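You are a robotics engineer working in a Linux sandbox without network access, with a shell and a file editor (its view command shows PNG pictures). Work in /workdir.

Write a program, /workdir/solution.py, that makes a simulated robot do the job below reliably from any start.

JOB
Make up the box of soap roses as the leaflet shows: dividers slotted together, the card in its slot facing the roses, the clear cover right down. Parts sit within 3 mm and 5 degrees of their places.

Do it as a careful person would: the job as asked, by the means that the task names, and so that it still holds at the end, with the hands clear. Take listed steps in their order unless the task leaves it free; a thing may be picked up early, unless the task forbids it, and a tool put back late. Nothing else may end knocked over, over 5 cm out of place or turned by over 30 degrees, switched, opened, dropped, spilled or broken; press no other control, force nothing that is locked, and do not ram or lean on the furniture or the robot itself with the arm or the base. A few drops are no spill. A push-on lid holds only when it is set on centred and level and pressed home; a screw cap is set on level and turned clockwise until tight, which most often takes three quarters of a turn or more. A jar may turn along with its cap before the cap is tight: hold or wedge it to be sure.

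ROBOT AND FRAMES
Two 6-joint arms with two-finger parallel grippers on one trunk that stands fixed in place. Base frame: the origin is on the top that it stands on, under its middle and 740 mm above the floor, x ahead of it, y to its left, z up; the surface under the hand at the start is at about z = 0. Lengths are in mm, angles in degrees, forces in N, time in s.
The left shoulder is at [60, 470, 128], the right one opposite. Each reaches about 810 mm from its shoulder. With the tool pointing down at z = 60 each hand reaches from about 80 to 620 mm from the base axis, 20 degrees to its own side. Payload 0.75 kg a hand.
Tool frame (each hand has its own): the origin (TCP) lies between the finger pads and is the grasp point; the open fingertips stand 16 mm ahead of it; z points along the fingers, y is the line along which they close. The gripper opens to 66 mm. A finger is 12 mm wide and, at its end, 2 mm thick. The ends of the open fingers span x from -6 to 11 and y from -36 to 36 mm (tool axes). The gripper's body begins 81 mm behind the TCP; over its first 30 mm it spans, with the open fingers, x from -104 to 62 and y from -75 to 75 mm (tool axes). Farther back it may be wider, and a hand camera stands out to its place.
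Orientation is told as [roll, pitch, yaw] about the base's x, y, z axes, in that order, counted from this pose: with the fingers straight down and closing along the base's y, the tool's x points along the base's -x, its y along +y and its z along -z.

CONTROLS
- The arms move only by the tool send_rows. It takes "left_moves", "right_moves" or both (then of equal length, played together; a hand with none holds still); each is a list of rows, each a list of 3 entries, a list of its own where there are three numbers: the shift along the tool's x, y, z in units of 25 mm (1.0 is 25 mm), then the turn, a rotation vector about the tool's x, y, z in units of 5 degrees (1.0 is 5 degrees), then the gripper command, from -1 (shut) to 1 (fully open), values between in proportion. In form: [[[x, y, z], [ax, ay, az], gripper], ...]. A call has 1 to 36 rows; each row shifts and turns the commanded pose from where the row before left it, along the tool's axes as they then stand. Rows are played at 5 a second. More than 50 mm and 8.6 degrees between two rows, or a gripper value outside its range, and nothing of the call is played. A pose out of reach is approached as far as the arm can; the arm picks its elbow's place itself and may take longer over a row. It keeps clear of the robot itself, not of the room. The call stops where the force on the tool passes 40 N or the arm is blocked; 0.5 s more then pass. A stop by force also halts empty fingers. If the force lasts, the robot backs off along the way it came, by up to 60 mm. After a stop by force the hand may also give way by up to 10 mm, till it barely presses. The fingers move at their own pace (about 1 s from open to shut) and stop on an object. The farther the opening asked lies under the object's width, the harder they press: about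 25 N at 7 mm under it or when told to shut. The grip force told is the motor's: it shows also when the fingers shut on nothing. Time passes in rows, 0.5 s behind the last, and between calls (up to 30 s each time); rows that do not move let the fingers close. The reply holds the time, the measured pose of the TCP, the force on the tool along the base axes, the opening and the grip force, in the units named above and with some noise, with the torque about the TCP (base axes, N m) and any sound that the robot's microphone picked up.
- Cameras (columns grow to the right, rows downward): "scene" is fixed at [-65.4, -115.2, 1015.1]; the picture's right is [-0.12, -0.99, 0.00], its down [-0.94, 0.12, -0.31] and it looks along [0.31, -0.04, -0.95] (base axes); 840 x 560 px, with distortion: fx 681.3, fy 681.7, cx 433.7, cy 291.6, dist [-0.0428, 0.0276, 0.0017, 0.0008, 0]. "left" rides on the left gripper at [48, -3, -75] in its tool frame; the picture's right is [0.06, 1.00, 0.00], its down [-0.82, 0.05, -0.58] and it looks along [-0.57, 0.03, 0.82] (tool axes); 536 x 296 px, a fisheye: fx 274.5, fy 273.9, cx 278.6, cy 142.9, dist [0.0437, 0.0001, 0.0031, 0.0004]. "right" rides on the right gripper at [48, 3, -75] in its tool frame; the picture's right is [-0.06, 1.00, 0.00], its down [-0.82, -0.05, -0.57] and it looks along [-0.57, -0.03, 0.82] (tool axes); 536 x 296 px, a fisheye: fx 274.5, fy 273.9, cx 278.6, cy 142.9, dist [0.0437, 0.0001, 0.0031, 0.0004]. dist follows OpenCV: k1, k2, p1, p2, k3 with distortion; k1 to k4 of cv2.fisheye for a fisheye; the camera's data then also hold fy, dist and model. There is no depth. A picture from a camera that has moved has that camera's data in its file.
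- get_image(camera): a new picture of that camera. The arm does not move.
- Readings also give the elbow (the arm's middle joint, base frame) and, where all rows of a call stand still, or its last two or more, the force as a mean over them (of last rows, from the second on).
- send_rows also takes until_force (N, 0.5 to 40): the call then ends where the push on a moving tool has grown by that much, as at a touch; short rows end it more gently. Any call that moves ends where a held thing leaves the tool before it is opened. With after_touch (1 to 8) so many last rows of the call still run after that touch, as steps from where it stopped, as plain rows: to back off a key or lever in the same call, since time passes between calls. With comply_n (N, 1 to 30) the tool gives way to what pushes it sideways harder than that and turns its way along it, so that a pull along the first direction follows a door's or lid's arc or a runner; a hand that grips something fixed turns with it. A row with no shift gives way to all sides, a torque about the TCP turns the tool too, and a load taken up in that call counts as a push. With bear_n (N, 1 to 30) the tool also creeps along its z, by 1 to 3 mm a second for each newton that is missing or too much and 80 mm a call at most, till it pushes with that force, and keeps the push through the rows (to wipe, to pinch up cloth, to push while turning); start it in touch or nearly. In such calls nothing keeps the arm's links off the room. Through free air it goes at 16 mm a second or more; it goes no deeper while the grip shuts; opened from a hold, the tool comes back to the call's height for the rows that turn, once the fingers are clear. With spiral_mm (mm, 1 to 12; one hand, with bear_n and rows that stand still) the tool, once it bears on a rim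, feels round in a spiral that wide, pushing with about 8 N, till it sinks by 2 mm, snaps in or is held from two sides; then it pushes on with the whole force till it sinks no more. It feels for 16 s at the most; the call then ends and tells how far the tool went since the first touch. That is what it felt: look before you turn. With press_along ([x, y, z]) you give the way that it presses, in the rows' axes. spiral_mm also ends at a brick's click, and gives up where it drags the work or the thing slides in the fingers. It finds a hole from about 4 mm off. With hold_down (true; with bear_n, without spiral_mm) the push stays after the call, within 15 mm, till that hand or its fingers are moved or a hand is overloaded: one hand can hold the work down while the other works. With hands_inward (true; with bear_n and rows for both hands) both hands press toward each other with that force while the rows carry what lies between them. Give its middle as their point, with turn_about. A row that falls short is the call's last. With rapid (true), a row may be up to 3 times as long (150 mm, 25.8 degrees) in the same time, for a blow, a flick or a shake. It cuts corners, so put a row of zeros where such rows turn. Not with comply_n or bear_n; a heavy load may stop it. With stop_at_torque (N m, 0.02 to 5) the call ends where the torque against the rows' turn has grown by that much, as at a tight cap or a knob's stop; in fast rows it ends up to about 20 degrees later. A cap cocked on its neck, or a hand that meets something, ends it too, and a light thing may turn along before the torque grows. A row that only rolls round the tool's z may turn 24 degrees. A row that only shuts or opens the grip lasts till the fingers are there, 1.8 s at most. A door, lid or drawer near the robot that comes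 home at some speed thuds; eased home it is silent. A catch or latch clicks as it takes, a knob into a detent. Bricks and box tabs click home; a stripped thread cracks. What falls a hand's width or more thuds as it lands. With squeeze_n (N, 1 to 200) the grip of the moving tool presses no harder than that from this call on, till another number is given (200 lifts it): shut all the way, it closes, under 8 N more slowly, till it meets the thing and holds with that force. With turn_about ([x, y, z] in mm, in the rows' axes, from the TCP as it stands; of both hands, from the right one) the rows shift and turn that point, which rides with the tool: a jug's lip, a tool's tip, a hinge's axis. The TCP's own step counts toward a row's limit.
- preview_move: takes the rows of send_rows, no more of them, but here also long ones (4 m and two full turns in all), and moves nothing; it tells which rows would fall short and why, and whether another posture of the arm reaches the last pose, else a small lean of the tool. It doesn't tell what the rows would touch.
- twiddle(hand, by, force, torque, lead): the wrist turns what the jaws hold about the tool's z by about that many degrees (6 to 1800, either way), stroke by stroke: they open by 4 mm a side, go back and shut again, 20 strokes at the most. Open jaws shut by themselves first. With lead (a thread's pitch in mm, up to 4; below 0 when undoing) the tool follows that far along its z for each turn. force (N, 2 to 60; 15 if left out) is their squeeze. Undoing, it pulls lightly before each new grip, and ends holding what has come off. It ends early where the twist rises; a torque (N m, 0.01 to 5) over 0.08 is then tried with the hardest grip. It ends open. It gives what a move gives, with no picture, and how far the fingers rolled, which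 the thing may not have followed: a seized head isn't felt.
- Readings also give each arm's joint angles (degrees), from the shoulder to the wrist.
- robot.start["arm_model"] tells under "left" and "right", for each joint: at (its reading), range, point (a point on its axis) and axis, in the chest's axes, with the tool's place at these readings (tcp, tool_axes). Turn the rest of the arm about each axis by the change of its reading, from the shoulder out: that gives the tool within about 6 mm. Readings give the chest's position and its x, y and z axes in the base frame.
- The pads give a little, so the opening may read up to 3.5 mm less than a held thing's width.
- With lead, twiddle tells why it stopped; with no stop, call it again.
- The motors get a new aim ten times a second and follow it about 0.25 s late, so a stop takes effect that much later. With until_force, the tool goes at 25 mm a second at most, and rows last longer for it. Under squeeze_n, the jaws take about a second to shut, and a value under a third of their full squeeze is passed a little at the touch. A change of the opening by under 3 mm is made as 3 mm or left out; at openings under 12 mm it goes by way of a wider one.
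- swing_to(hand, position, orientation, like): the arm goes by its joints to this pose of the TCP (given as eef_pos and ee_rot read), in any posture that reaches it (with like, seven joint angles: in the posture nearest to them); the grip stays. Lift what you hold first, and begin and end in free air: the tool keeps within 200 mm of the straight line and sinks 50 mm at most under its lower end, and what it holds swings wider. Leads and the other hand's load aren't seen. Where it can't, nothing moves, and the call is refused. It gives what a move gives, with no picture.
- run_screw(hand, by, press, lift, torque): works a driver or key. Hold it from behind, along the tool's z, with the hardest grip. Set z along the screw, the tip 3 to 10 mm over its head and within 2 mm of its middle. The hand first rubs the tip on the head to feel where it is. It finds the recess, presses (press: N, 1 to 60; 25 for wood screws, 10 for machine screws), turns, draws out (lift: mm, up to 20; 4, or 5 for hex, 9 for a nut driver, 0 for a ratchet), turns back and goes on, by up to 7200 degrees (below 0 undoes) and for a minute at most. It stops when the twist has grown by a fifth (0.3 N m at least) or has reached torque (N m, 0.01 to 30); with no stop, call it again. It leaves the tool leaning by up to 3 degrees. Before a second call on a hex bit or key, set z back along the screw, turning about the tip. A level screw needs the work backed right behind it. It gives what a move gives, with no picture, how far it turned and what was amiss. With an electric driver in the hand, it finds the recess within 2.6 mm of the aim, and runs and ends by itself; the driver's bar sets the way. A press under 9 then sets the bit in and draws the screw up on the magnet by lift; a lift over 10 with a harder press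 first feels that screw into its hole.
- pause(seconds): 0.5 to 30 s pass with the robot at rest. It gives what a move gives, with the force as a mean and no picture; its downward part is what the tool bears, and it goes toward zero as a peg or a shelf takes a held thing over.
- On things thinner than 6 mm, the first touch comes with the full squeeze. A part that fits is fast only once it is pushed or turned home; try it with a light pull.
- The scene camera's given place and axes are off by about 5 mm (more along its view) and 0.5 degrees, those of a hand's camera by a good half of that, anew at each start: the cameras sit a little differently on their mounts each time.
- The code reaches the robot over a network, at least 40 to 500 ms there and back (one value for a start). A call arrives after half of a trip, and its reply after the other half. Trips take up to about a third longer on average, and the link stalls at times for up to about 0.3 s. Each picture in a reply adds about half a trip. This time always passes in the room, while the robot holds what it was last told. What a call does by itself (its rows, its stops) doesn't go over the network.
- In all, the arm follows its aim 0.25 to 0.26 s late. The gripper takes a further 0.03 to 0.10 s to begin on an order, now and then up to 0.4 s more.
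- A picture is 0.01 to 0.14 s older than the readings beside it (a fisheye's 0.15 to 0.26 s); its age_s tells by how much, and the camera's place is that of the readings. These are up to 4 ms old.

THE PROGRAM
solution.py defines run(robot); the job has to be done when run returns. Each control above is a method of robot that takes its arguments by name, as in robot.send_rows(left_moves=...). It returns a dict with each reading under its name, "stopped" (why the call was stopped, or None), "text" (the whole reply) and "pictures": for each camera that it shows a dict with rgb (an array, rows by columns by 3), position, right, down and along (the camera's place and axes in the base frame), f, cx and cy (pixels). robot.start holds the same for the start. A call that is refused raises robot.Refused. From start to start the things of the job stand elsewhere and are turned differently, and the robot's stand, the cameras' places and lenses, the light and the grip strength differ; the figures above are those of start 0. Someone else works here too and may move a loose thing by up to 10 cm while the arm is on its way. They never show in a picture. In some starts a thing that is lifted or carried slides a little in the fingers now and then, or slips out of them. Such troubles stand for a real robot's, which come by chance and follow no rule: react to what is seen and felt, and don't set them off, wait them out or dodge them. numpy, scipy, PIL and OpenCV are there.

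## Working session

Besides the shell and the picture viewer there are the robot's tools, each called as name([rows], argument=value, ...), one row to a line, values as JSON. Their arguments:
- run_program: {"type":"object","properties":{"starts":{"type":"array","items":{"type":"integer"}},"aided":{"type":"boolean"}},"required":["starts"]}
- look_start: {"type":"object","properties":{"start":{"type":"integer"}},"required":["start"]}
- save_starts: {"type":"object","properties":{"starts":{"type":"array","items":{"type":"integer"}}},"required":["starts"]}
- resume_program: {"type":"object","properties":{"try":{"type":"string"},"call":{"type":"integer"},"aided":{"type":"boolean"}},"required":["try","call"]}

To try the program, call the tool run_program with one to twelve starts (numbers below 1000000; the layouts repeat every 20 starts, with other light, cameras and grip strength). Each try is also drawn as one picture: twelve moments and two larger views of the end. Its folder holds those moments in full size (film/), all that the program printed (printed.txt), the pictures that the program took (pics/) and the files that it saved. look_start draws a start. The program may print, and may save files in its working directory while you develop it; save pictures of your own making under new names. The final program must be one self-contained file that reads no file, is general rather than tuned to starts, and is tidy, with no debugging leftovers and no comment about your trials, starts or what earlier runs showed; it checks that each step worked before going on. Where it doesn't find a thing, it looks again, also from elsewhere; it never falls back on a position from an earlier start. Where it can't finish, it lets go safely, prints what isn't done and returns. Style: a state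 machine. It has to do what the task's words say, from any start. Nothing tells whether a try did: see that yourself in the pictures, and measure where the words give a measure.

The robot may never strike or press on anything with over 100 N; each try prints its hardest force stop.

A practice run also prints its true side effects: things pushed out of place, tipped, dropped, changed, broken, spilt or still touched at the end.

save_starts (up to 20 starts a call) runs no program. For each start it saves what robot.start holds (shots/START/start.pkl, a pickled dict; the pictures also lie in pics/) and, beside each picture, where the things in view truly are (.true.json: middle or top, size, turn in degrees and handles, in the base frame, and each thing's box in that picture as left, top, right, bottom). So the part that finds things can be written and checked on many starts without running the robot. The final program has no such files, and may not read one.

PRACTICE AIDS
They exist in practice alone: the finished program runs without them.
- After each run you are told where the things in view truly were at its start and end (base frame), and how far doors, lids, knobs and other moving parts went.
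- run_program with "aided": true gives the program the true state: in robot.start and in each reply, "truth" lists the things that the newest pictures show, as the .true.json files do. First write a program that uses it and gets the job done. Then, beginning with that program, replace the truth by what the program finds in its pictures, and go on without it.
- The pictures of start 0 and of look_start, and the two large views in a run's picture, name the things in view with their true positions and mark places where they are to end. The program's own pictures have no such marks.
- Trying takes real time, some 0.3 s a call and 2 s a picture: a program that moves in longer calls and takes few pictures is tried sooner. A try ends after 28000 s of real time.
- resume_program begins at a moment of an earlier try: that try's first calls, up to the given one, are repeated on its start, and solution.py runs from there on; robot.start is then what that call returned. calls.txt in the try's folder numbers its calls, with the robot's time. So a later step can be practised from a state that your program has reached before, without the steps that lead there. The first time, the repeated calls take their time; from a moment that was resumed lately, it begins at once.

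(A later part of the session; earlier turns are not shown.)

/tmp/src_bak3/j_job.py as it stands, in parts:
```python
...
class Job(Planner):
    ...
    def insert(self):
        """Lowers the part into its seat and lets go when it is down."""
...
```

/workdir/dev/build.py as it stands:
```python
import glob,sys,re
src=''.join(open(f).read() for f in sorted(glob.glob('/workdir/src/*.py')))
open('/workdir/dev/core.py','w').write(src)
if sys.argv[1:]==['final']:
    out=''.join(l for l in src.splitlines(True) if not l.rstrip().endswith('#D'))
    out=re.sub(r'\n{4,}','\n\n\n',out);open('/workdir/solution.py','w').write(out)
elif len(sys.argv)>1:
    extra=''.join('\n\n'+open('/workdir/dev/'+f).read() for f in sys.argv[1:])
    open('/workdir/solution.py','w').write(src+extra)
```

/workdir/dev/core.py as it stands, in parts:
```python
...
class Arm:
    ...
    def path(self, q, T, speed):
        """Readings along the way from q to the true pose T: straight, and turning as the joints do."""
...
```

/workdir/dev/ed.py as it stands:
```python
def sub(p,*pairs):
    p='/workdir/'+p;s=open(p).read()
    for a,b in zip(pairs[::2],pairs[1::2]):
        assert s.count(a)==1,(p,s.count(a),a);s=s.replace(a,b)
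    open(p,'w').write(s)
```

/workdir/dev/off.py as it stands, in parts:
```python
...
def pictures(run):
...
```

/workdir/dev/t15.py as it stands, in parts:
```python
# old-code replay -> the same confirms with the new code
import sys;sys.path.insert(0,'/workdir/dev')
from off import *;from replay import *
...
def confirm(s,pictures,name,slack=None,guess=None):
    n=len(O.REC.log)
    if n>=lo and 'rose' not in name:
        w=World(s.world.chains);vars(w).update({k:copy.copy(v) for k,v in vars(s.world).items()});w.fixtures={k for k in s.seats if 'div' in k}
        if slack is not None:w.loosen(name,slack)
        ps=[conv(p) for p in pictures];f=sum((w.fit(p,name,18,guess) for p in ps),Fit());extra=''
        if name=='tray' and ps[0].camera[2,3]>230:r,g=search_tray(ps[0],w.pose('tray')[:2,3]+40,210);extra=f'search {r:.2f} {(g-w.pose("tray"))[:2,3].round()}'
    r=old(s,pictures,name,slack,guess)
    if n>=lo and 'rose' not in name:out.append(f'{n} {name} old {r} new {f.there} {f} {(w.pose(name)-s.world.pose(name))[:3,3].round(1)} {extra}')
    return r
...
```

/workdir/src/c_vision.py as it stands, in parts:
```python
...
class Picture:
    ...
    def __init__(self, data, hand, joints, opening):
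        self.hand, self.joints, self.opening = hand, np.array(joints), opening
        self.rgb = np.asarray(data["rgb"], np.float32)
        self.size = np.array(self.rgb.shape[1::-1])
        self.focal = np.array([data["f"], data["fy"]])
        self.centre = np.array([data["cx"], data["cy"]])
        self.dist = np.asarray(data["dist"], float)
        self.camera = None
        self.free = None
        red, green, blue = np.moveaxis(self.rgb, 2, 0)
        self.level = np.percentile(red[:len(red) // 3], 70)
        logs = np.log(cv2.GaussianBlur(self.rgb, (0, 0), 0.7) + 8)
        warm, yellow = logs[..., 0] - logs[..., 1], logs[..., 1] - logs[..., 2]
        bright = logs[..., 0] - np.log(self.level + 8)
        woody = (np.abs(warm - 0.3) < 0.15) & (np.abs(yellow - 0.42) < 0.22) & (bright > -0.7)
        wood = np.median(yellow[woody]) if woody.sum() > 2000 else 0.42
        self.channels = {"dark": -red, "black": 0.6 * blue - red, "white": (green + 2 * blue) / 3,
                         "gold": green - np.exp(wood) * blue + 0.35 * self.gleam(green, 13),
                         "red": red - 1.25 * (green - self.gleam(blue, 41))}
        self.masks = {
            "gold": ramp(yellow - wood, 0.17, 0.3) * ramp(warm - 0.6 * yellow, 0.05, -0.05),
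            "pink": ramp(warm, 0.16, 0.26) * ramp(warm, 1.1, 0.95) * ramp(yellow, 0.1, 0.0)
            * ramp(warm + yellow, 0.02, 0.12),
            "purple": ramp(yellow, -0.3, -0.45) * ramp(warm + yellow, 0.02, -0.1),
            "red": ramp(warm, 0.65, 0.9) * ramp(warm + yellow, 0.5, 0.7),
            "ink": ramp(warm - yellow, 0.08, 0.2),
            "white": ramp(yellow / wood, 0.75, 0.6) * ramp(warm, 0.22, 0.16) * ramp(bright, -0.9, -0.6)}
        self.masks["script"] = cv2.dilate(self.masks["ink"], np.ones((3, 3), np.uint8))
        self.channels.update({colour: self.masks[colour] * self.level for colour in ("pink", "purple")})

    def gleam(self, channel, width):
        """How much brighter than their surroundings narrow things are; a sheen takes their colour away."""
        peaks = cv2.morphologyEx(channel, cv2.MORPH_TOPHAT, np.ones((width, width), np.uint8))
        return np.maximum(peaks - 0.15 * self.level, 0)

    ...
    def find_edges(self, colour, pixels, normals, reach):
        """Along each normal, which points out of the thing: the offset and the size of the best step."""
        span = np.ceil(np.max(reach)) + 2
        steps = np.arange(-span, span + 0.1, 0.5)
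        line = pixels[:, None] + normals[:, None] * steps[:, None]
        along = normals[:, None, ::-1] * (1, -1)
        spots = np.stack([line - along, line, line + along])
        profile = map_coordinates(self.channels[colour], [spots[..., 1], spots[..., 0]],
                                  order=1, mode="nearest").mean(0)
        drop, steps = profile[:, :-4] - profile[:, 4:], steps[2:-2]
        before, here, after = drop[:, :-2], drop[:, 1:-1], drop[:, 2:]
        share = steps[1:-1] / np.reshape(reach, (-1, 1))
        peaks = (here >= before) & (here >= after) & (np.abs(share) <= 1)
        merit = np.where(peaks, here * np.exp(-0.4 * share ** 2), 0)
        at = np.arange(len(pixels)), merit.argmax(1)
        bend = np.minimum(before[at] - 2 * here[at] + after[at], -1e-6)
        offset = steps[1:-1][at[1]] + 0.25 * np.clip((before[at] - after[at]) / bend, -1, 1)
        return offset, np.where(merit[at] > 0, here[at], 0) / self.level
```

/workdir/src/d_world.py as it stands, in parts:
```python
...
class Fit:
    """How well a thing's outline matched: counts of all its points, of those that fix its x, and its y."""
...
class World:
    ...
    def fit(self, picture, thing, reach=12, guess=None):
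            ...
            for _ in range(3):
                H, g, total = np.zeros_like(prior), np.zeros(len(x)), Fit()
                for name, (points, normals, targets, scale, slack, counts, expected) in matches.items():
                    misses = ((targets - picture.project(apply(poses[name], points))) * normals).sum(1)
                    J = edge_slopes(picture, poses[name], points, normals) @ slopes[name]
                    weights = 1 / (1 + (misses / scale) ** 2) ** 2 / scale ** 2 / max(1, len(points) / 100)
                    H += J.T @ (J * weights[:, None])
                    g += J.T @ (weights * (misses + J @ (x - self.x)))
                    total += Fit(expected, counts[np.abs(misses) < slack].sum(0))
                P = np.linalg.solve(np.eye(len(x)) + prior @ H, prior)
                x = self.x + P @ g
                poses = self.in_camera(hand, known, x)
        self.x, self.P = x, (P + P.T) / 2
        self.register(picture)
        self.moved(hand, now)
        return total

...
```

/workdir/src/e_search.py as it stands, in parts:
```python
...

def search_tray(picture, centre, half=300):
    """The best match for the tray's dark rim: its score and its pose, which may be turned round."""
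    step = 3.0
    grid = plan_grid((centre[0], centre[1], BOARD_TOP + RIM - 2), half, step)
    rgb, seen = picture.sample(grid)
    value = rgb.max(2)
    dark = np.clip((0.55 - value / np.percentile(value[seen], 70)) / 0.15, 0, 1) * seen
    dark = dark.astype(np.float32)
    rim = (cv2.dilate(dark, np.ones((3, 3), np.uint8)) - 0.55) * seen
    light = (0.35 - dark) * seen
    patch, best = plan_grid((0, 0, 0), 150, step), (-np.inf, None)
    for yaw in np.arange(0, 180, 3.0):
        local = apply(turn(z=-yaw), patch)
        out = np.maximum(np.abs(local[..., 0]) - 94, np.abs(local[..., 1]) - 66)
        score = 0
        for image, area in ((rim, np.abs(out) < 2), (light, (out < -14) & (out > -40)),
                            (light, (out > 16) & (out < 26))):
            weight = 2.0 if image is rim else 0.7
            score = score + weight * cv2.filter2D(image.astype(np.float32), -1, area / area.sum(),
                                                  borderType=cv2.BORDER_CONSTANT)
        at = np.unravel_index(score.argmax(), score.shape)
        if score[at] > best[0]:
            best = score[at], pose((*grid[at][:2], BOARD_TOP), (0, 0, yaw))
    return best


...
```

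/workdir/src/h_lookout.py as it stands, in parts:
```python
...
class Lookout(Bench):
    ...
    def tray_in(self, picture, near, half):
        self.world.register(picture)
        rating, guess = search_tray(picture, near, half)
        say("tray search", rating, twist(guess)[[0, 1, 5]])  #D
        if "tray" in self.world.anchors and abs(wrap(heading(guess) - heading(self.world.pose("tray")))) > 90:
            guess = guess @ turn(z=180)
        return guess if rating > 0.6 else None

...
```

```bash
cd /workdir && export OMP_NUM_THREADS=1 OPENBLAS_NUM_THREADS=1 && cat > /tmp/e3.py <<'EOF'
import sys;sys.path.insert(0,'/workdir/dev')
from ed import sub
sub('src/c_vision.py',
'''        self.channels = {"dark": -red, "black": 0.6 * blue - red, "white": (green + 2 * blue) / 3,
                         "gold": green - np.exp(wood) * blue + 0.35 * self.gleam(green, 13),
                         "red": red - 1.25 * (green - self.gleam(blue, 41))}
''','''        self.channels = {"dark": [-red], "black": [0.6 * blue - red], "white": [(green + 2 * blue) / 3],
                         "gold": [green - np.exp(wood) * blue + 0.35 * self.gleam(green, 13)],
                         "red": [red - 1.25 * green, 0.3 * (red - 1.25 * (green - self.gleam(blue, 41)))]}
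''',
"{colour: self.masks[colour] * self.level for","{colour: [self.masks[colour] * self.level] for",
'''        profile = map_coordinates(self.channels[colour], [spots[..., 1], spots[..., 0]],
                                  order=1, mode="nearest").mean(0)
        drop, steps = profile[:, :-4] - profile[:, 4:], steps[2:-2]
''','''        profiles = np.array([map_coordinates(channel, [spots[..., 1], spots[..., 0]], order=1, mode="nearest").mean(0)
                             for channel in self.channels[colour]])
        drop, steps = (profiles[..., :-4] - profiles[..., 4:]).max(0), steps[2:-2]
''')
sub('src/d_world.py',
"                    total += Fit(expected, counts[np.abs(misses) < slack].sum(0))\n",
"                    share = 1 if name == thing else 0.5\n                    total += Fit(share * expected, share * counts[np.abs(misses) < slack].sum(0))\n")
sub('src/e_search.py',
"def search_tray(picture, centre, half=300):","def search_tray(picture, centre, half, empty):",
'''        for image, area in ((rim, np.abs(out) < 2), (light, (out < -14) & (out > -40)),
                            (light, (out > 16) & (out < 26))):
            weight = 2.0 if image is rim else 0.7
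''','''        for image, weight, area in ((rim, 2.0, np.abs(out) < 2), (light, 0.7 * empty, (out < -14) & (out > -40)),
                                    (light, 0.7 if empty else 1.0, (out > 16) & (out < 26))):
''')
sub('src/h_lookout.py',"search_tray(picture, near, half)","search_tray(picture, near, half, empty=not self.world.fixtures)")
sub('dev/t15.py',"+40,210)","+40,210,False)")
EOF
python /tmp/e3.py; python dev/build.py rec.py; (python dev/t15.py 017_start10 595 > /tmp/a.txt & python dev/t15.py 017_start0 425 > /tmp/b.txt; wait); head -28 /tmp/a.txt; head -24 /tmp/b.txt
cat > /tmp/t.py <<'EOF'
import sys;sys.path.insert(0,'/workdir/dev')
from off import *
st,ch,P=pictures('017_start16');ims=[]
for k in (472,477,483):
    p=P[k];a,b=p.channels['red'];ims.append(np.clip(np.hstack([a,b*3])+100,0,255).astype(np.uint8))
cv2.imwrite('/workdir/dev/a.png',np.vstack(ims))
EOF
python /tmp/t.py
```

```text
599 tray old True new True 89/116 44/46 45/70 [ 0.1 -0.   0. ] 
605 tray old True new True 31/32 12/13 19/19 [-0.  0. -0.] search 0.32 [ 10. -11.]
607 tray old True new True 142/156 59/62 84/94 [-0.1  0.4  0. ] search 0.71 [ 4. 37.]
646 tray old True new True 119/137 49/51 70/86 [-0.1  0.   0. ] 
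648 tray old True new True 105/123 40/42 65/81 [-0.1  0.1  0. ] 
665 tray old True new True 148/178 47/50 101/129 [-0.2  0.1  0. ] 
667 tray old True new True 305/396 49/66 256/330 [-0.1  0.1  0. ] search 0.89 [-2. -2.]
669 tray old True new True 298/384 54/77 244/306 [0.2 0.2 0. ] search 0.83 [4. 1.]
671 cover old True new True 137/155 42/50 95/105 [0. 0. 0.] 
673 cover old True new True 63/63 5/5 58/58 [0. 0. 0.] 
679 cover old True new True 37/37 5/5 32/32 [-0.  0. -0.] 
683 tray old True new True 179/217 36/46 143/171 [ 0.4 -0.2  0. ] search 0.61 [-2.  1.]
683 cover old True new True 165/167 31/31 134/136 [0. 0. 0.] 
689 tray old True new True 180/218 38/47 141/171 [ 0.1 -0.1  0. ] search 0.48 [-5.  4.]
689 cover old True new True 163/171 34/35 129/136 [0. 0. 0.] 
696 tray old True new True 107/142 25/36 82/106 [0.2 0.1 0. ] search 0.24 [ 103. -170.]
696 cover old True new True 103/121 24/26 79/95 [0. 0. 0.] 
703 tray old True new True 139/193 30/45 109/148 [ 0.2 -0.1  0. ] search 0.33 [ 130. -170.]
703 cover old True new True 136/152 28/30 108/122 [0. 0. 0.] 
709 tray old True new True 186/239 58/72 128/167 [-2.1  1.3 -0. ] search 0.17 [250.  10.]
709 cover old True new True 146/169 26/34 120/135 [0. 0. 0.] 
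712 tray old True new True 117/223 55/75 62/148 [ 0.2 -0.  -0. ] search 0.41 [-17. -14.]
712 cover old False new True 101/144 35/46 66/98 [ 4.9 -2.  -0.1] 
714 tray old False new False 126/295 33/84 93/211 [ 0.3 -0.3 -0. ] search 0.30 [ -14. -107.]
716 tray old True new True 198/318 53/73 145/245 [ 0.1  0.3 -0. ] search 0.67 [-5.  1.]
718 cover old False new True 79/119 14/20 65/99 [1.9 1.6 3.8] 
720 tray old False new False 154/367 45/152 110/215 [-0.2 -0.3  0. ] search 0.27 [ -11. -107.]
722 tray old True new True 204/324 56/75 148/249 [ 0.2  0.4 -0. ] search 0.60 [-5.  1.]
426 tray old True new True 82/96 14/14 68/81 [-0.1 -0.1 -0. ] 
438 tray old True new True 88/100 18/18 70/81 [ 0.3 -0.1 -0. ] 
440 tray old True new True 272/340 59/78 213/262 [-0.2 -0.4  0. ] search 0.81 [-2. -2.]
442 tray old True new True 235/298 46/62 190/235 [-0.7 -0.1  0. ] search 0.88 [-2.  1.]
445 cover old True new True 136/151 36/45 100/106 [ 0.  0. -0.] 
447 cover old True new True 45/45 5/5 40/40 [0. 0. 0.] 
456 cover old True new True 39/39 5/5 34/34 [-0. -0. -0.] 
461 tray old True new True 204/237 35/48 169/189 [ 0.1 -0.   0. ] search 0.52 [-5. 10.]
461 cover old True new True 183/184 41/41 142/143 [0. 0. 0.] 
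464 tray old True new True 160/212 39/53 121/160 [ 0.1 -0.   0. ] search 0.43 [-8. 13.]
464 cover old True new True 175/176 40/40 135/136 [0. 0. 0.] 
470 tray old True new True 102/146 24/38 77/108 [0.1 0.1 0. ] search 0.20 [244.  16.]
470 cover old True new True 116/130 29/31 87/99 [0. 0. 0.] 
475 tray old True new True 140/196 32/52 108/143 [ 0.1 -0.2  0. ] search 0.22 [  40. -170.]
475 cover old True new True 137/155 30/33 107/122 [0. 0. 0.] 
481 tray old True new True 200/262 66/83 135/179 [ 0.  -0.1 -0. ] search 0.30 [241.  16.]
481 cover old True new True 156/176 35/38 121/138 [0. 0. 0.] 
```

View /workdir/dev/a.png

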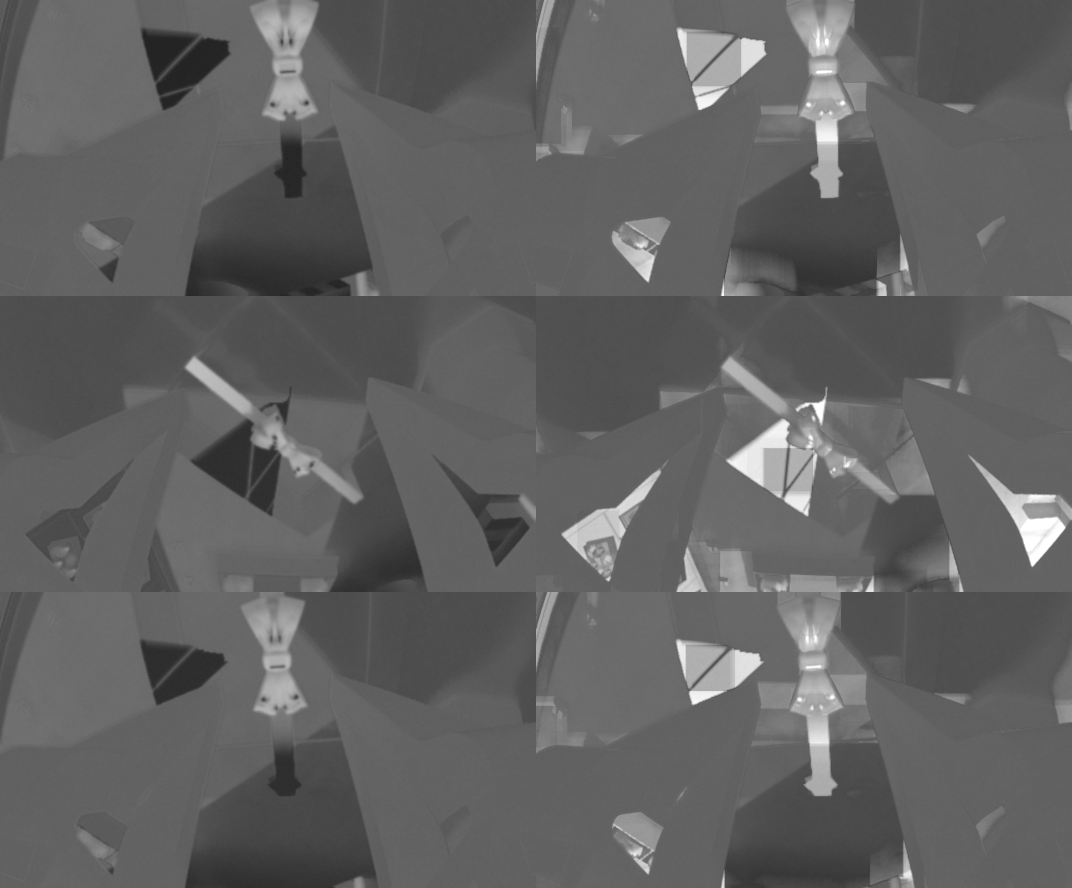

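run_program(starts=[1,2,4,6,7,9,11,12,13,14,15,17], aided=true)

```text
start 1: the program ran to its end; ended at 978 s after 499 calls; force stops 0; side effects: none; picture: runs/018_start1/film.png
truly, at the start (base frame, mm): gift tray middle [267.0, -125.0, 27.0], turned 40.0 degrees; long divider middle [450.0, -85.0, 23.0], turned -92.0 degrees; short divider middle [410.0, 66.0, 23.0], turned -2.0 degrees; short divider middle [412.0, 116.0, 23.0], turned -2.0 degrees; pink soap rose middle [255.0, 72.0, 30.0], turned -92.0 degrees; purple soap rose middle [258.0, 142.0, 29.0], turned -42.0 degrees; pink soap rose middle [260.0, 212.0, 30.0], turned 8.0 degrees; purple soap rose middle [330.0, 209.0, 29.0], turned 58.0 degrees; pink soap rose middle [465.0, 204.0, 30.0], turned 108.0 degrees; purple soap rose middle [398.0, 207.0, 29.0], turned 158.0 degrees; message card middle [441.0, -300.0, 38.0], turned -92.0 degrees; clear cover middle [298.0, -368.0, 52.0], turned 180.0 degrees; soap rose board middle [345.0, -82.0, 9.0], turned -92.0 degrees; soap rose leaflet middle [613.0, -53.0, 133.0], turned -89.0 degrees; kraft stock box middle [688.0, 304.0, 23.0], turned -88.0 degrees; kraft stock box middle [688.0, 396.0, 23.0], turned -94.0 degrees
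truly, at the end (base frame, mm): gift tray middle [270.0, -126.0, 27.0], turned 42.0 degrees; long divider middle [272.0, -128.0, 33.0], turned 42.0 degrees; short divider middle [296.0, -107.0, 33.0], turned -48.0 degrees; short divider middle [249.0, -149.0, 33.0], turned -48.0 degrees; pink soap rose middle [204.0, -146.0, 39.0], turned -125.0 degrees; purple soap rose middle [253.0, -104.0, 39.0], turned 62.0 degrees; pink soap rose middle [298.0, -62.0, 39.0], turned -82.0 degrees; purple soap rose middle [248.0, -195.0, 39.0], turned -125.0 degrees; pink soap rose middle [293.0, -152.0, 40.0], turned 12.0 degrees; purple soap rose middle [340.0, -109.0, 39.0], turned 155.0 degrees; message card middle [228.0, -78.0, 48.0], turned 42.0 degrees; clear cover middle [270.0, -126.0, 62.0], turned -138.0 degrees; soap rose board middle [345.0, -81.0, 9.0], turned -92.0 degrees
The box is made up.

start 2: the program ran to its end; ended at 1015 s after 472 calls; force stops 0; side effects: none; picture: runs/018_start2/film.png
truly, at the start (base frame, mm): gift tray middle [257.0, -135.0, 27.0], turned -104.0 degrees; long divider middle [409.0, -117.0, 23.0], turned -89.0 degrees; short divider middle [363.0, 32.0, 23.0], turned 1.0 degrees; short divider middle [362.0, 82.0, 23.0], turned 1.0 degrees; pink soap rose middle [208.0, 31.0, 30.0], turned -89.0 degrees; purple soap rose middle [207.0, 101.0, 29.0], turned -39.0 degrees; pink soap rose middle [206.0, 171.0, 30.0], turned 11.0 degrees; purple soap rose middle [276.0, 171.0, 29.0], turned 61.0 degrees; pink soap rose middle [411.0, 173.0, 30.0], turned 111.0 degrees; purple soap rose middle [344.0, 172.0, 29.0], turned 161.0 degrees; message card middle [411.0, -332.0, 38.0], turned -89.0 degrees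; clear cover middle [299.0, -431.0, 52.0], turned -54.0 degrees; soap rose board middle [304.0, -118.0, 9.0], turned -89.0 degrees; soap rose leaflet middle [570.0, -116.0, 133.0], turned -88.0 degrees; kraft stock box middle [638.0, 254.0, 23.0], turned -88.0 degrees; kraft stock box middle [638.0, 346.0, 23.0], turned -94.0 degrees
truly, at the end (base frame, mm): gift tray middle [257.0, -136.0, 27.0], turned -104.0 degrees; long divider middle [254.0, -136.0, 33.0], turned -104.0 degrees; short divider middle [246.0, -166.0, 33.0], turned -14.0 degrees; short divider middle [262.0, -105.0, 33.0], turned -14.0 degrees; pink soap rose middle [268.0, -206.0, 40.0], turned -149.0 degrees; purple soap rose middle [207.0, -190.0, 39.0], turned -81.0 degrees; pink soap rose middle [299.0, -82.0, 40.0], turned -46.0 degrees; purple soap rose middle [286.0, -144.0, 39.0], turned -162.0 degrees; pink soap rose middle [223.0, -128.0, 40.0], turned -38.0 degrees; purple soap rose middle [238.0, -67.0, 39.0], turned -74.0 degrees; message card middle [320.0, -154.0, 48.0], turned -104.0 degrees; clear cover middle [257.0, -137.0, 62.0], turned -104.0 degrees; soap rose board middle [304.0, -118.0, 9.0], turned -89.0 degrees
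The box is made up.

start 4: the program ran to its end; ended at 813 s after 437 calls; force stops 0; side effects: none; picture: runs/018_start4/film.png
truly, at the start (base frame, mm): gift tray middle [315.0, -148.0, 27.0], turned -88.0 degrees; long divider middle [462.0, -142.0, 23.0], turned -88.0 degrees; short divider middle [411.0, 6.0, 23.0], turned 2.0 degrees; short divider middle [409.0, 56.0, 23.0], turned 2.0 degrees; pink soap rose middle [256.0, 0.0, 30.0], turned -88.0 degrees; purple soap rose middle [254.0, 70.0, 29.0], turned -38.0 degrees; pink soap rose middle [251.0, 140.0, 30.0], turned 12.0 degrees; purple soap rose middle [321.0, 143.0, 29.0], turned 62.0 degrees; pink soap rose middle [456.0, 148.0, 30.0], turned 112.0 degrees; purple soap rose middle [389.0, 145.0, 29.0], turned 162.0 degrees; message card middle [468.0, -357.0, 38.0], turned -88.0 degrees; clear cover middle [313.0, -444.0, 51.0], turned -22.0 degrees; soap rose board middle [357.0, -146.0, 9.0], turned -88.0 degrees; soap rose leaflet middle [621.0, -178.0, 133.0], turned -91.0 degrees; kraft stock box middle [688.0, 204.0, 23.0], turned -88.0 degrees; kraft stock box middle [688.0, 296.0, 23.0], turned -94.0 degrees
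truly, at the end (base frame, mm): gift tray middle [319.0, -149.0, 27.0], turned -87.0 degrees; long divider middle [316.0, -149.0, 33.0], turned 93.0 degrees; short divider middle [314.0, -118.0, 33.0], turned 3.0 degrees; short divider middle [318.0, -181.0, 33.0], turned 3.0 degrees; pink soap rose middle [285.0, -151.0, 40.0], turned 49.0 degrees; purple soap rose middle [288.0, -213.0, 39.0], turned -33.0 degrees; pink soap rose middle [352.0, -211.0, 40.0], turned 74.0 degrees; purple soap rose middle [348.0, -148.0, 39.0], turned -145.0 degrees; pink soap rose middle [344.0, -85.0, 40.0], turned 71.0 degrees; purple soap rose middle [280.0, -88.0, 39.0], turned 120.0 degrees; message card middle [383.0, -146.0, 48.0], turned -86.0 degrees; clear cover middle [320.0, -149.0, 62.0], turned -86.0 degrees; soap rose board middle [357.0, -147.0, 9.0], turned -88.0 degrees
The box is made up.

start 6: the program ran to its end; ended at 937 s after 450 calls; force stops 0; side effects: none; picture: runs/018_start6/film.png
truly, at the start (base frame, mm): gift tray middle [301.0, -167.0, 27.0], turned -91.0 degrees; long divider middle [448.0, -169.0, 23.0], turned -91.0 degrees; short divider middle [405.0, -19.0, 23.0], turned -1.0 degrees; short divider middle [406.0, 31.0, 23.0], turned -1.0 degrees; pink soap rose middle [250.0, -16.0, 30.0], turned -91.0 degrees; purple soap rose middle [251.0, 54.0, 29.0], turned -41.0 degrees; pink soap rose middle [253.0, 124.0, 30.0], turned 9.0 degrees; purple soap rose middle [323.0, 123.0, 29.0], turned 59.0 degrees; pink soap rose middle [458.0, 120.0, 30.0], turned 109.0 degrees; purple soap rose middle [391.0, 121.0, 29.0], turned 159.0 degrees; message card middle [443.0, -384.0, 38.0], turned -91.0 degrees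; clear cover middle [261.0, -398.0, 52.0], turned 99.0 degrees; soap rose board middle [343.0, -168.0, 9.0], turned -91.0 degrees; soap rose leaflet middle [622.0, -92.0, 133.0], turned -91.0 degrees; kraft stock box middle [688.0, 204.0, 23.0], turned -88.0 degrees
truly, at the end (base frame, mm): gift tray middle [302.0, -167.0, 27.0], turned -90.0 degrees; long divider middle [300.0, -167.0, 33.0], turned 90.0 degrees; short divider middle [300.0, -136.0, 33.0], turned 0.0 degrees; short divider middle [300.0, -199.0, 33.0], turned 0.0 degrees; pink soap rose middle [268.0, -169.0, 40.0], turned 40.0 degrees; purple soap rose middle [266.0, -228.0, 39.0], turned -12.0 degrees; pink soap rose middle [332.0, -232.0, 40.0], turned 85.0 degrees; purple soap rose middle [266.0, -104.0, 39.0], turned 14.0 degrees; pink soap rose middle [332.0, -104.0, 40.0], turned -25.0 degrees; purple soap rose middle [331.0, -169.0, 39.0], turned 145.0 degrees; message card middle [367.0, -168.0, 48.0], turned -89.0 degrees; clear cover middle [303.0, -168.0, 62.0], turned -90.0 degrees; soap rose board middle [343.0, -169.0, 9.0], turned -91.0 degrees
The box is made up.

start 7: the program ran to its end; ended at 1162 s after 517 calls; force stops 0; side effects: none; picture: runs/018_start7/film.png
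truly, at the start (base frame, mm): gift tray middle [310.0, -162.0, 27.0], turned -89.0 degrees; long divider middle [457.0, -159.0, 23.0], turned -89.0 degrees; short divider middle [408.0, -10.0, 23.0], turned 1.0 degrees; short divider middle [407.0, 40.0, 23.0], turned 1.0 degrees; pink soap rose middle [253.0, -13.0, 30.0], turned -89.0 degrees; purple soap rose middle [252.0, 57.0, 29.0], turned -39.0 degrees; pink soap rose middle [250.0, 127.0, 30.0], turned 11.0 degrees; purple soap rose middle [320.0, 128.0, 29.0], turned 61.0 degrees; pink soap rose middle [455.0, 131.0, 30.0], turned 111.0 degrees; purple soap rose middle [388.0, 130.0, 29.0], turned 161.0 degrees; message card middle [460.0, -374.0, 38.0], turned -89.0 degrees; clear cover middle [332.0, -396.0, 52.0], turned 1.0 degrees; soap rose board middle [352.0, -161.0, 9.0], turned -89.0 degrees; soap rose leaflet middle [622.0, -161.0, 133.0], turned -90.0 degrees; kraft stock box middle [688.0, 204.0, 23.0], turned -88.0 degrees
truly, at the end (base frame, mm): gift tray middle [312.0, -164.0, 27.0], turned -88.0 degrees; long divider middle [310.0, -164.0, 33.0], turned 92.0 degrees; short divider middle [309.0, -132.0, 33.0], turned 2.0 degrees; short divider middle [311.0, -195.0, 33.0], turned 2.0 degrees; pink soap rose middle [340.0, -101.0, 40.0], turned -42.0 degrees; purple soap rose middle [280.0, -228.0, 39.0], turned -7.0 degrees; pink soap rose middle [343.0, -227.0, 40.0], turned 90.0 degrees; purple soap rose middle [341.0, -164.0, 39.0], turned 48.0 degrees; pink soap rose middle [278.0, -165.0, 40.0], turned 68.0 degrees; purple soap rose middle [277.0, -104.0, 39.0], turned -59.0 degrees; message card middle [377.0, -162.0, 48.0], turned -87.0 degrees; clear cover middle [312.0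, -162.0, 62.0], turned -88.0 degrees; soap rose board middle [352.0, -161.0, 9.0], turned -89.0 degrees
The box is made up.

start 9: the program ran to its end; ended at 1067 s after 474 calls; force stops 0; side effects: none; picture: runs/018_start9/film.png
truly, at the start (base frame, mm): gift tray middle [317.0, -156.0, 27.0], turned -88.0 degrees; long divider middle [464.0, -151.0, 23.0], turned -88.0 degrees; short divider middle [414.0, -2.0, 23.0], turned 2.0 degrees; short divider middle [413.0, 48.0, 23.0], turned 2.0 degrees; pink soap rose middle [260.0, -7.0, 30.0], turned -88.0 degrees; purple soap rose middle [257.0, 62.0, 29.0], turned -38.0 degrees; pink soap rose middle [255.0, 132.0, 30.0], turned 12.0 degrees; purple soap rose middle [325.0, 135.0, 29.0], turned 62.0 degrees; pink soap rose middle [460.0, 139.0, 30.0], turned 112.0 degrees; purple soap rose middle [393.0, 137.0, 29.0], turned 162.0 degrees; message card middle [470.0, -366.0, 38.0], turned -88.0 degrees; clear cover middle [308.0, -395.0, 52.0], turned -175.0 degrees; soap rose board middle [359.0, -154.0, 9.0], turned -88.0 degrees; soap rose leaflet middle [620.0, -150.0, 133.0], turned -90.0 degrees; kraft stock box middle [688.0, 204.0, 23.0], turned -88.0 degrees; kraft stock box middle [688.0, 296.0, 23.0], turned -94.0 degrees
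truly, at the end (base frame, mm): gift tray middle [319.0, -154.0, 27.0], turned -88.0 degrees; long divider middle [316.0, -155.0, 33.0], turned 92.0 degrees; short divider middle [315.0, -123.0, 33.0], turned 2.0 degrees; short divider middle [317.0, -186.0, 33.0], turned 2.0 degrees; pink soap rose middle [347.0, -89.0, 40.0], turned -41.0 degrees; purple soap rose middle [287.0, -218.0, 39.0], turned -24.0 degrees; pink soap rose middle [350.0, -216.0, 40.0], turned 73.0 degrees; purple soap rose middle [348.0, -155.0, 39.0], turned -146.0 degrees; pink soap rose middle [286.0, -156.0, 40.0], turned 69.0 degrees; purple soap rose middle [282.0, -93.0, 39.0], turned -62.0 degrees; message card middle [383.0, -152.0, 48.0], turned -88.0 degrees; clear cover middle [320.0, -153.0, 62.0], turned 92.0 degrees; soap rose board middle [360.0, -154.0, 9.0], turned -88.0 degrees
The box is made up.

start 11: the program ran to its end; ended at 947 s after 483 calls; force stops 0; side effects: none; picture: runs/018_start11/film.png
truly, at the start (base frame, mm): gift tray middle [311.0, -246.0, 27.0], turned -4.0 degrees; long divider middle [457.0, -147.0, 23.0], turned -90.0 degrees; short divider middle [412.0, 3.0, 23.0], turned 0.0 degrees; short divider middle [412.0, 53.0, 23.0], turned 0.0 degrees; pink soap rose middle [257.0, 3.0, 30.0], turned -90.0 degrees; purple soap rose middle [257.0, 73.0, 29.0], turned -40.0 degrees; pink soap rose middle [257.0, 143.0, 30.0], turned 10.0 degrees; purple soap rose middle [327.0, 143.0, 29.0], turned 60.0 degrees; pink soap rose middle [462.0, 143.0, 30.0], turned 110.0 degrees; purple soap rose middle [395.0, 143.0, 29.0], turned 160.0 degrees; message card middle [456.0, -362.0, 38.0], turned -90.0 degrees; clear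 cover middle [316.0, -451.0, 52.0], turned 171.0 degrees; soap rose board middle [352.0, -147.0, 9.0], turned -90.0 degrees; soap rose leaflet middle [606.0, -142.0, 133.0], turned -91.0 degrees; kraft stock box middle [688.0, 204.0, 23.0], turned -88.0 degrees; kraft stock box middle [688.0, 296.0, 23.0], turned -94.0 degrees
truly, at the end (base frame, mm): gift tray middle [312.0, -248.0, 27.0], turned -4.0 degrees; long divider middle [312.0, -251.0, 33.0], turned 176.0 degrees; short divider middle [280.0, -249.0, 33.0], turned 86.0 degrees; short divider middle [343.0, -253.0, 33.0], turned -94.0 degrees; pink soap rose middle [377.0, -225.0, 40.0], turned -48.0 degrees; purple soap rose middle [373.0, -287.0, 39.0], turned 31.0 degrees; pink soap rose middle [308.0, -284.0, 40.0], turned 54.0 degrees; purple soap rose middle [314.0, -218.0, 39.0], turned -5.0 degrees; pink soap rose middle [252.0, -215.0, 40.0], turned 151.0 degrees; purple soap rose middle [248.0, -279.0, 39.0], turned -68.0 degrees; message card middle [315.0, -182.0, 48.0], turned -4.0 degrees; clear cover middle [312.0, -248.0, 62.0], turned 175.0 degrees; soap rose board middle [352.0, -148.0, 9.0], turned -90.0 degrees
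The box is made up.

start 12: the program ran to its end; ended at 931 s after 500 calls; force stops 0; side effects: none; picture: runs/018_start12/film.png
truly, at the start (base frame, mm): gift tray middle [260.0, -139.0, 27.0], turned -16.0 degrees; long divider middle [442.0, -141.0, 23.0], turned -91.0 degrees; short divider middle [401.0, 10.0, 23.0], turned -1.0 degrees; short divider middle [402.0, 60.0, 23.0], turned -1.0 degrees; pink soap rose middle [246.0, 14.0, 30.0], turned -91.0 degrees; purple soap rose middle [248.0, 84.0, 29.0], turned -41.0 degrees; pink soap rose middle [250.0, 154.0, 30.0], turned 9.0 degrees; purple soap rose middle [320.0, 152.0, 29.0], turned 59.0 degrees; pink soap rose middle [455.0, 149.0, 30.0], turned 109.0 degrees; purple soap rose middle [388.0, 150.0, 29.0], turned 159.0 degrees; message card middle [435.0, -356.0, 38.0], turned -91.0 degrees; clear cover middle [296.0, -421.0, 52.0], turned -146.0 degrees; soap rose board middle [337.0, -138.0, 9.0], turned -91.0 degrees; soap rose leaflet middle [609.0, -159.0, 133.0], turned -90.0 degrees; kraft stock box middle [688.0, 204.0, 23.0], turned -88.0 degrees
truly, at the end (base frame, mm): gift tray middle [262.0, -142.0, 27.0], turned -16.0 degrees; long divider middle [261.0, -144.0, 33.0], turned 164.0 degrees; short divider middle [292.0, -153.0, 33.0], turned 74.0 degrees; short divider middle [231.0, -136.0, 33.0], turned -106.0 degrees; pink soap rose middle [331.0, -131.0, 40.0], turned -65.0 degrees; purple soap rose middle [313.0, -194.0, 39.0], turned 16.0 degrees; pink soap rose middle [211.0, -95.0, 39.0], turned -54.0 degrees; purple soap rose middle [270.0, -113.0, 39.0], turned -24.0 degrees; pink soap rose middle [251.0, -176.0, 40.0], turned -46.0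 degrees; purple soap rose middle [194.0, -157.0, 39.0], turned 13.0 degrees; message card middle [280.0, -80.0, 48.0], turned -17.0 degrees; clear cover middle [262.0, -142.0, 62.0], turned 164.0 degrees; soap rose board middle [337.0, -139.0, 9.0], turned -92.0 degrees
The box is made up.

start 13: the program ran to its end; ended at 1023 s after 445 calls; force stops 0; side effects: none; picture: runs/018_start13/film.png
truly, at the start (base frame, mm): gift tray middle [293.0, -189.0, 27.0], turned -88.0 degrees; long divider middle [462.0, -158.0, 23.0], turned -88.0 degrees; short divider middle [412.0, -9.0, 23.0], turned 2.0 degrees; short divider middle [410.0, 41.0, 23.0], turned 2.0 degrees; pink soap rose middle [257.0, -14.0, 30.0], turned -88.0 degrees; purple soap rose middle [254.0, 56.0, 29.0], turned -38.0 degrees; pink soap rose middle [252.0, 125.0, 30.0], turned 12.0 degrees; purple soap rose middle [322.0, 128.0, 29.0], turned 62.0 degrees; pink soap rose middle [457.0, 132.0, 30.0], turned 112.0 degrees; purple soap rose middle [390.0, 130.0, 29.0], turned 162.0 degrees; message card middle [468.0, -373.0, 38.0], turned -88.0 degrees; clear cover middle [319.0, -472.0, 52.0], turned -125.0 degrees; soap rose board middle [357.0, -161.0, 9.0], turned -88.0 degrees; soap rose leaflet middle [622.0, -110.0, 133.0], turned -89.0 degrees; kraft stock box middle [688.0, 204.0, 23.0], turned -88.0 degrees; kraft stock box middle [688.0, 296.0, 23.0], turned -94.0 degrees
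truly, at the end (base frame, mm): gift tray middle [294.0, -183.0, 27.0], turned -88.0 degrees; long divider middle [291.0, -183.0, 33.0], turned 92.0 degrees; short divider middle [289.0, -152.0, 33.0], turned 2.0 degrees; short divider middle [292.0, -214.0, 33.0], turned 2.0 degrees; pink soap rose middle [260.0, -185.0, 40.0], turned 49.0 degrees; purple soap rose middle [261.0, -248.0, 39.0], turned -48.0 degrees; pink soap rose middle [325.0, -246.0, 40.0], turned 89.0 degrees; purple soap rose middle [320.0, -180.0, 39.0], turned -41.0 degrees; pink soap rose middle [320.0, -120.0, 40.0], turned -19.0 degrees; purple soap rose middle [255.0, -122.0, 39.0], turned 119.0 degrees; message card middle [357.0, -181.0, 48.0], turned -88.0 degrees; clear cover middle [293.0, -184.0, 62.0], turned 92.0 degrees; soap rose board middle [356.0, -161.0, 9.0], turned -88.0 degrees
The box is made up.

start 14: the program ran to its end; ended at 1480 s after 676 calls; force stops 0; side effects: none; picture: runs/018_start14/film.png
truly, at the start (base frame, mm): gift tray middle [282.0, -201.0, 27.0], turned 27.0 degrees; long divider middle [458.0, -168.0, 23.0], turned -89.0 degrees; short divider middle [411.0, -18.0, 23.0], turned 1.0 degrees; short divider middle [410.0, 32.0, 23.0], turned 1.0 degrees; pink soap rose middle [256.0, -20.0, 30.0], turned -89.0 degrees; purple soap rose middle [255.0, 50.0, 29.0], turned -39.0 degrees; pink soap rose middle [254.0, 120.0, 30.0], turned 11.0 degrees; purple soap rose middle [324.0, 121.0, 29.0], turned 61.0 degrees; pink soap rose middle [460.0, 138.0, 30.0], turned 7.0 degrees; purple soap rose middle [392.0, 122.0, 29.0], turned 161.0 degrees; message card middle [459.0, -383.0, 38.0], turned -89.0 degrees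; clear cover middle [331.0, -404.0, 52.0], turned 1.0 degrees; soap rose board middle [353.0, -169.0, 9.0], turned -89.0 degrees; soap rose leaflet middle [611.0, -130.0, 133.0], turned -90.0 degrees; kraft stock box middle [688.0, 204.0, 23.0], turned -88.0 degrees; kraft stock box middle [688.0, 296.0, 23.0], turned -94.0 degrees
truly, at the end (base frame, mm): gift tray middle [282.0, -203.0, 27.0], turned 26.0 degrees; long divider middle [283.0, -205.0, 33.0], turned -154.0 degrees; short divider middle [255.0, -219.0, 33.0], turned 116.0 degrees; short divider middle [312.0, -192.0, 33.0], turned 116.0 degrees; pink soap rose middle [298.0, -235.0, 40.0], turned -107.0 degrees; purple soap rose middle [242.0, -263.0, 39.0], turned -163.0 degrees; pink soap rose middle [213.0, -205.0, 39.0], turned 114.0 degrees; purple soap rose middle [272.0, -178.0, 39.0], turned 161.0 degrees; pink soap rose middle [326.0, -149.0, 39.0], turned -101.0 degrees; purple soap rose middle [354.0, -206.0, 39.0], turned 144.0 degrees; message card middle [255.0, -145.0, 48.0], turned 26.0 degrees; clear cover middle [282.0, -202.0, 62.0], turned 26.0 degrees; soap rose board middle [353.0, -168.0, 9.0], turned -89.0 degrees
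Not done: cover (the tray is not where it should be).

start 15: the program ran to its end; ended at 1153 s after 587 calls; force stops 0; side effects: none; picture: runs/018_start15/film.png
truly, at the start (base frame, mm): gift tray middle [224.0, -132.0, 27.0], turned -149.0 degrees; long divider middle [411.0, -110.0, 23.0], turned -89.0 degrees; short divider middle [364.0, 39.0, 23.0], turned 1.0 degrees; short divider middle [363.0, 89.0, 23.0], turned 1.0 degrees; pink soap rose middle [209.0, 37.0, 30.0], turned -89.0 degrees; purple soap rose middle [208.0, 107.0, 29.0], turned -39.0 degrees; pink soap rose middle [207.0, 177.0, 30.0], turned 11.0 degrees; purple soap rose middle [277.0, 178.0, 29.0], turned 61.0 degrees; pink soap rose middle [412.0, 180.0, 30.0], turned 111.0 degrees; purple soap rose middle [345.0, 179.0, 29.0], turned 161.0 degrees; message card middle [412.0, -325.0, 38.0], turned -89.0 degrees; clear cover middle [284.0, -347.0, 52.0], turned 1.0 degrees; soap rose board middle [306.0, -112.0, 9.0], turned -89.0 degrees; soap rose leaflet middle [567.0, -148.0, 133.0], turned -91.0 degrees; kraft stock box middle [638.0, 254.0, 23.0], turned -88.0 degrees; kraft stock box middle [638.0, 346.0, 23.0], turned -94.0 degrees
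truly, at the end (base frame, mm): gift tray middle [225.0, -135.0, 27.0], turned -149.0 degrees; long divider middle [223.0, -133.0, 33.0], turned -149.0 degrees; short divider middle [196.0, -149.0, 33.0], turned -59.0 degrees; short divider middle [250.0, -116.0, 33.0], turned -59.0 degrees; pink soap rose middle [185.0, -192.0, 39.0], turned 84.0 degrees; purple soap rose middle [153.0, -138.0, 39.0], turned -128.0 degrees; pink soap rose middle [206.0, -105.0, 40.0], turned -92.0 degrees; purple soap rose middle [260.0, -72.0, 39.0], turned -43.0 degrees; pink soap rose middle [293.0, -126.0, 40.0], turned 6.0 degrees; purple soap rose middle [241.0, -160.0, 39.0], turned -43.0 degrees; message card middle [258.0, -190.0, 48.0], turned -149.0 degrees; clear cover middle [225.0, -135.0, 62.0], turned 31.0 degrees; soap rose board middle [305.0, -112.0, 9.0], turned -89.0 degrees
The box is made up.

start 17: the program ran to its end; ended at 1152 s after 510 calls; force stops 0; side effects: none; picture: runs/018_start17/film.png
truly, at the start (base frame, mm): gift tray middle [326.0, -192.0, 27.0], turned -72.0 degrees; long divider middle [453.0, -170.0, 23.0], turned -91.0 degrees; short divider middle [412.0, -19.0, 23.0], turned -1.0 degrees; short divider middle [413.0, 31.0, 23.0], turned -1.0 degrees; pink soap rose middle [257.0, -15.0, 30.0], turned -91.0 degrees; purple soap rose middle [259.0, 55.0, 29.0], turned -41.0 degrees; pink soap rose middle [260.0, 125.0, 30.0], turned 9.0 degrees; purple soap rose middle [330.0, 123.0, 29.0], turned 59.0 degrees; pink soap rose middle [465.0, 120.0, 30.0], turned 109.0 degrees; purple soap rose middle [398.0, 122.0, 29.0], turned 159.0 degrees; message card middle [446.0, -385.0, 38.0], turned -91.0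 degrees; clear cover middle [317.0, -401.0, 52.0], turned -1.0 degrees; soap rose board middle [348.0, -167.0, 9.0], turned -91.0 degrees; soap rose leaflet middle [611.0, -141.0, 133.0], turned -88.0 degrees; kraft stock box middle [688.0, 204.0, 23.0], turned -88.0 degrees; kraft stock box middle [688.0, 296.0, 23.0], turned -94.0 degrees
truly, at the end (base frame, mm): gift tray middle [328.0, -192.0, 27.0], turned -72.0 degrees; long divider middle [325.0, -193.0, 33.0], turned 108.0 degrees; short divider middle [315.0, -163.0, 33.0], turned 18.0 degrees; short divider middle [335.0, -222.0, 33.0], turned 18.0 degrees; pink soap rose middle [295.0, -203.0, 40.0], turned -28.0 degrees; purple soap rose middle [314.0, -263.0, 39.0], turned 7.0 degrees; pink soap rose middle [375.0, -242.0, 40.0], turned 87.0 degrees; purple soap rose middle [354.0, -183.0, 39.0], turned 63.0 degrees; pink soap rose middle [335.0, -123.0, 40.0], turned -6.0 degrees; purple soap rose middle [275.0, -144.0, 39.0], turned -48.0 degrees; message card middle [390.0, -172.0, 48.0], turned -71.0 degrees; clear cover middle [328.0, -191.0, 62.0], turned -72.0 degrees; soap rose board middle [347.0, -168.0, 9.0], turned -92.0 degrees
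The box is made up.
```

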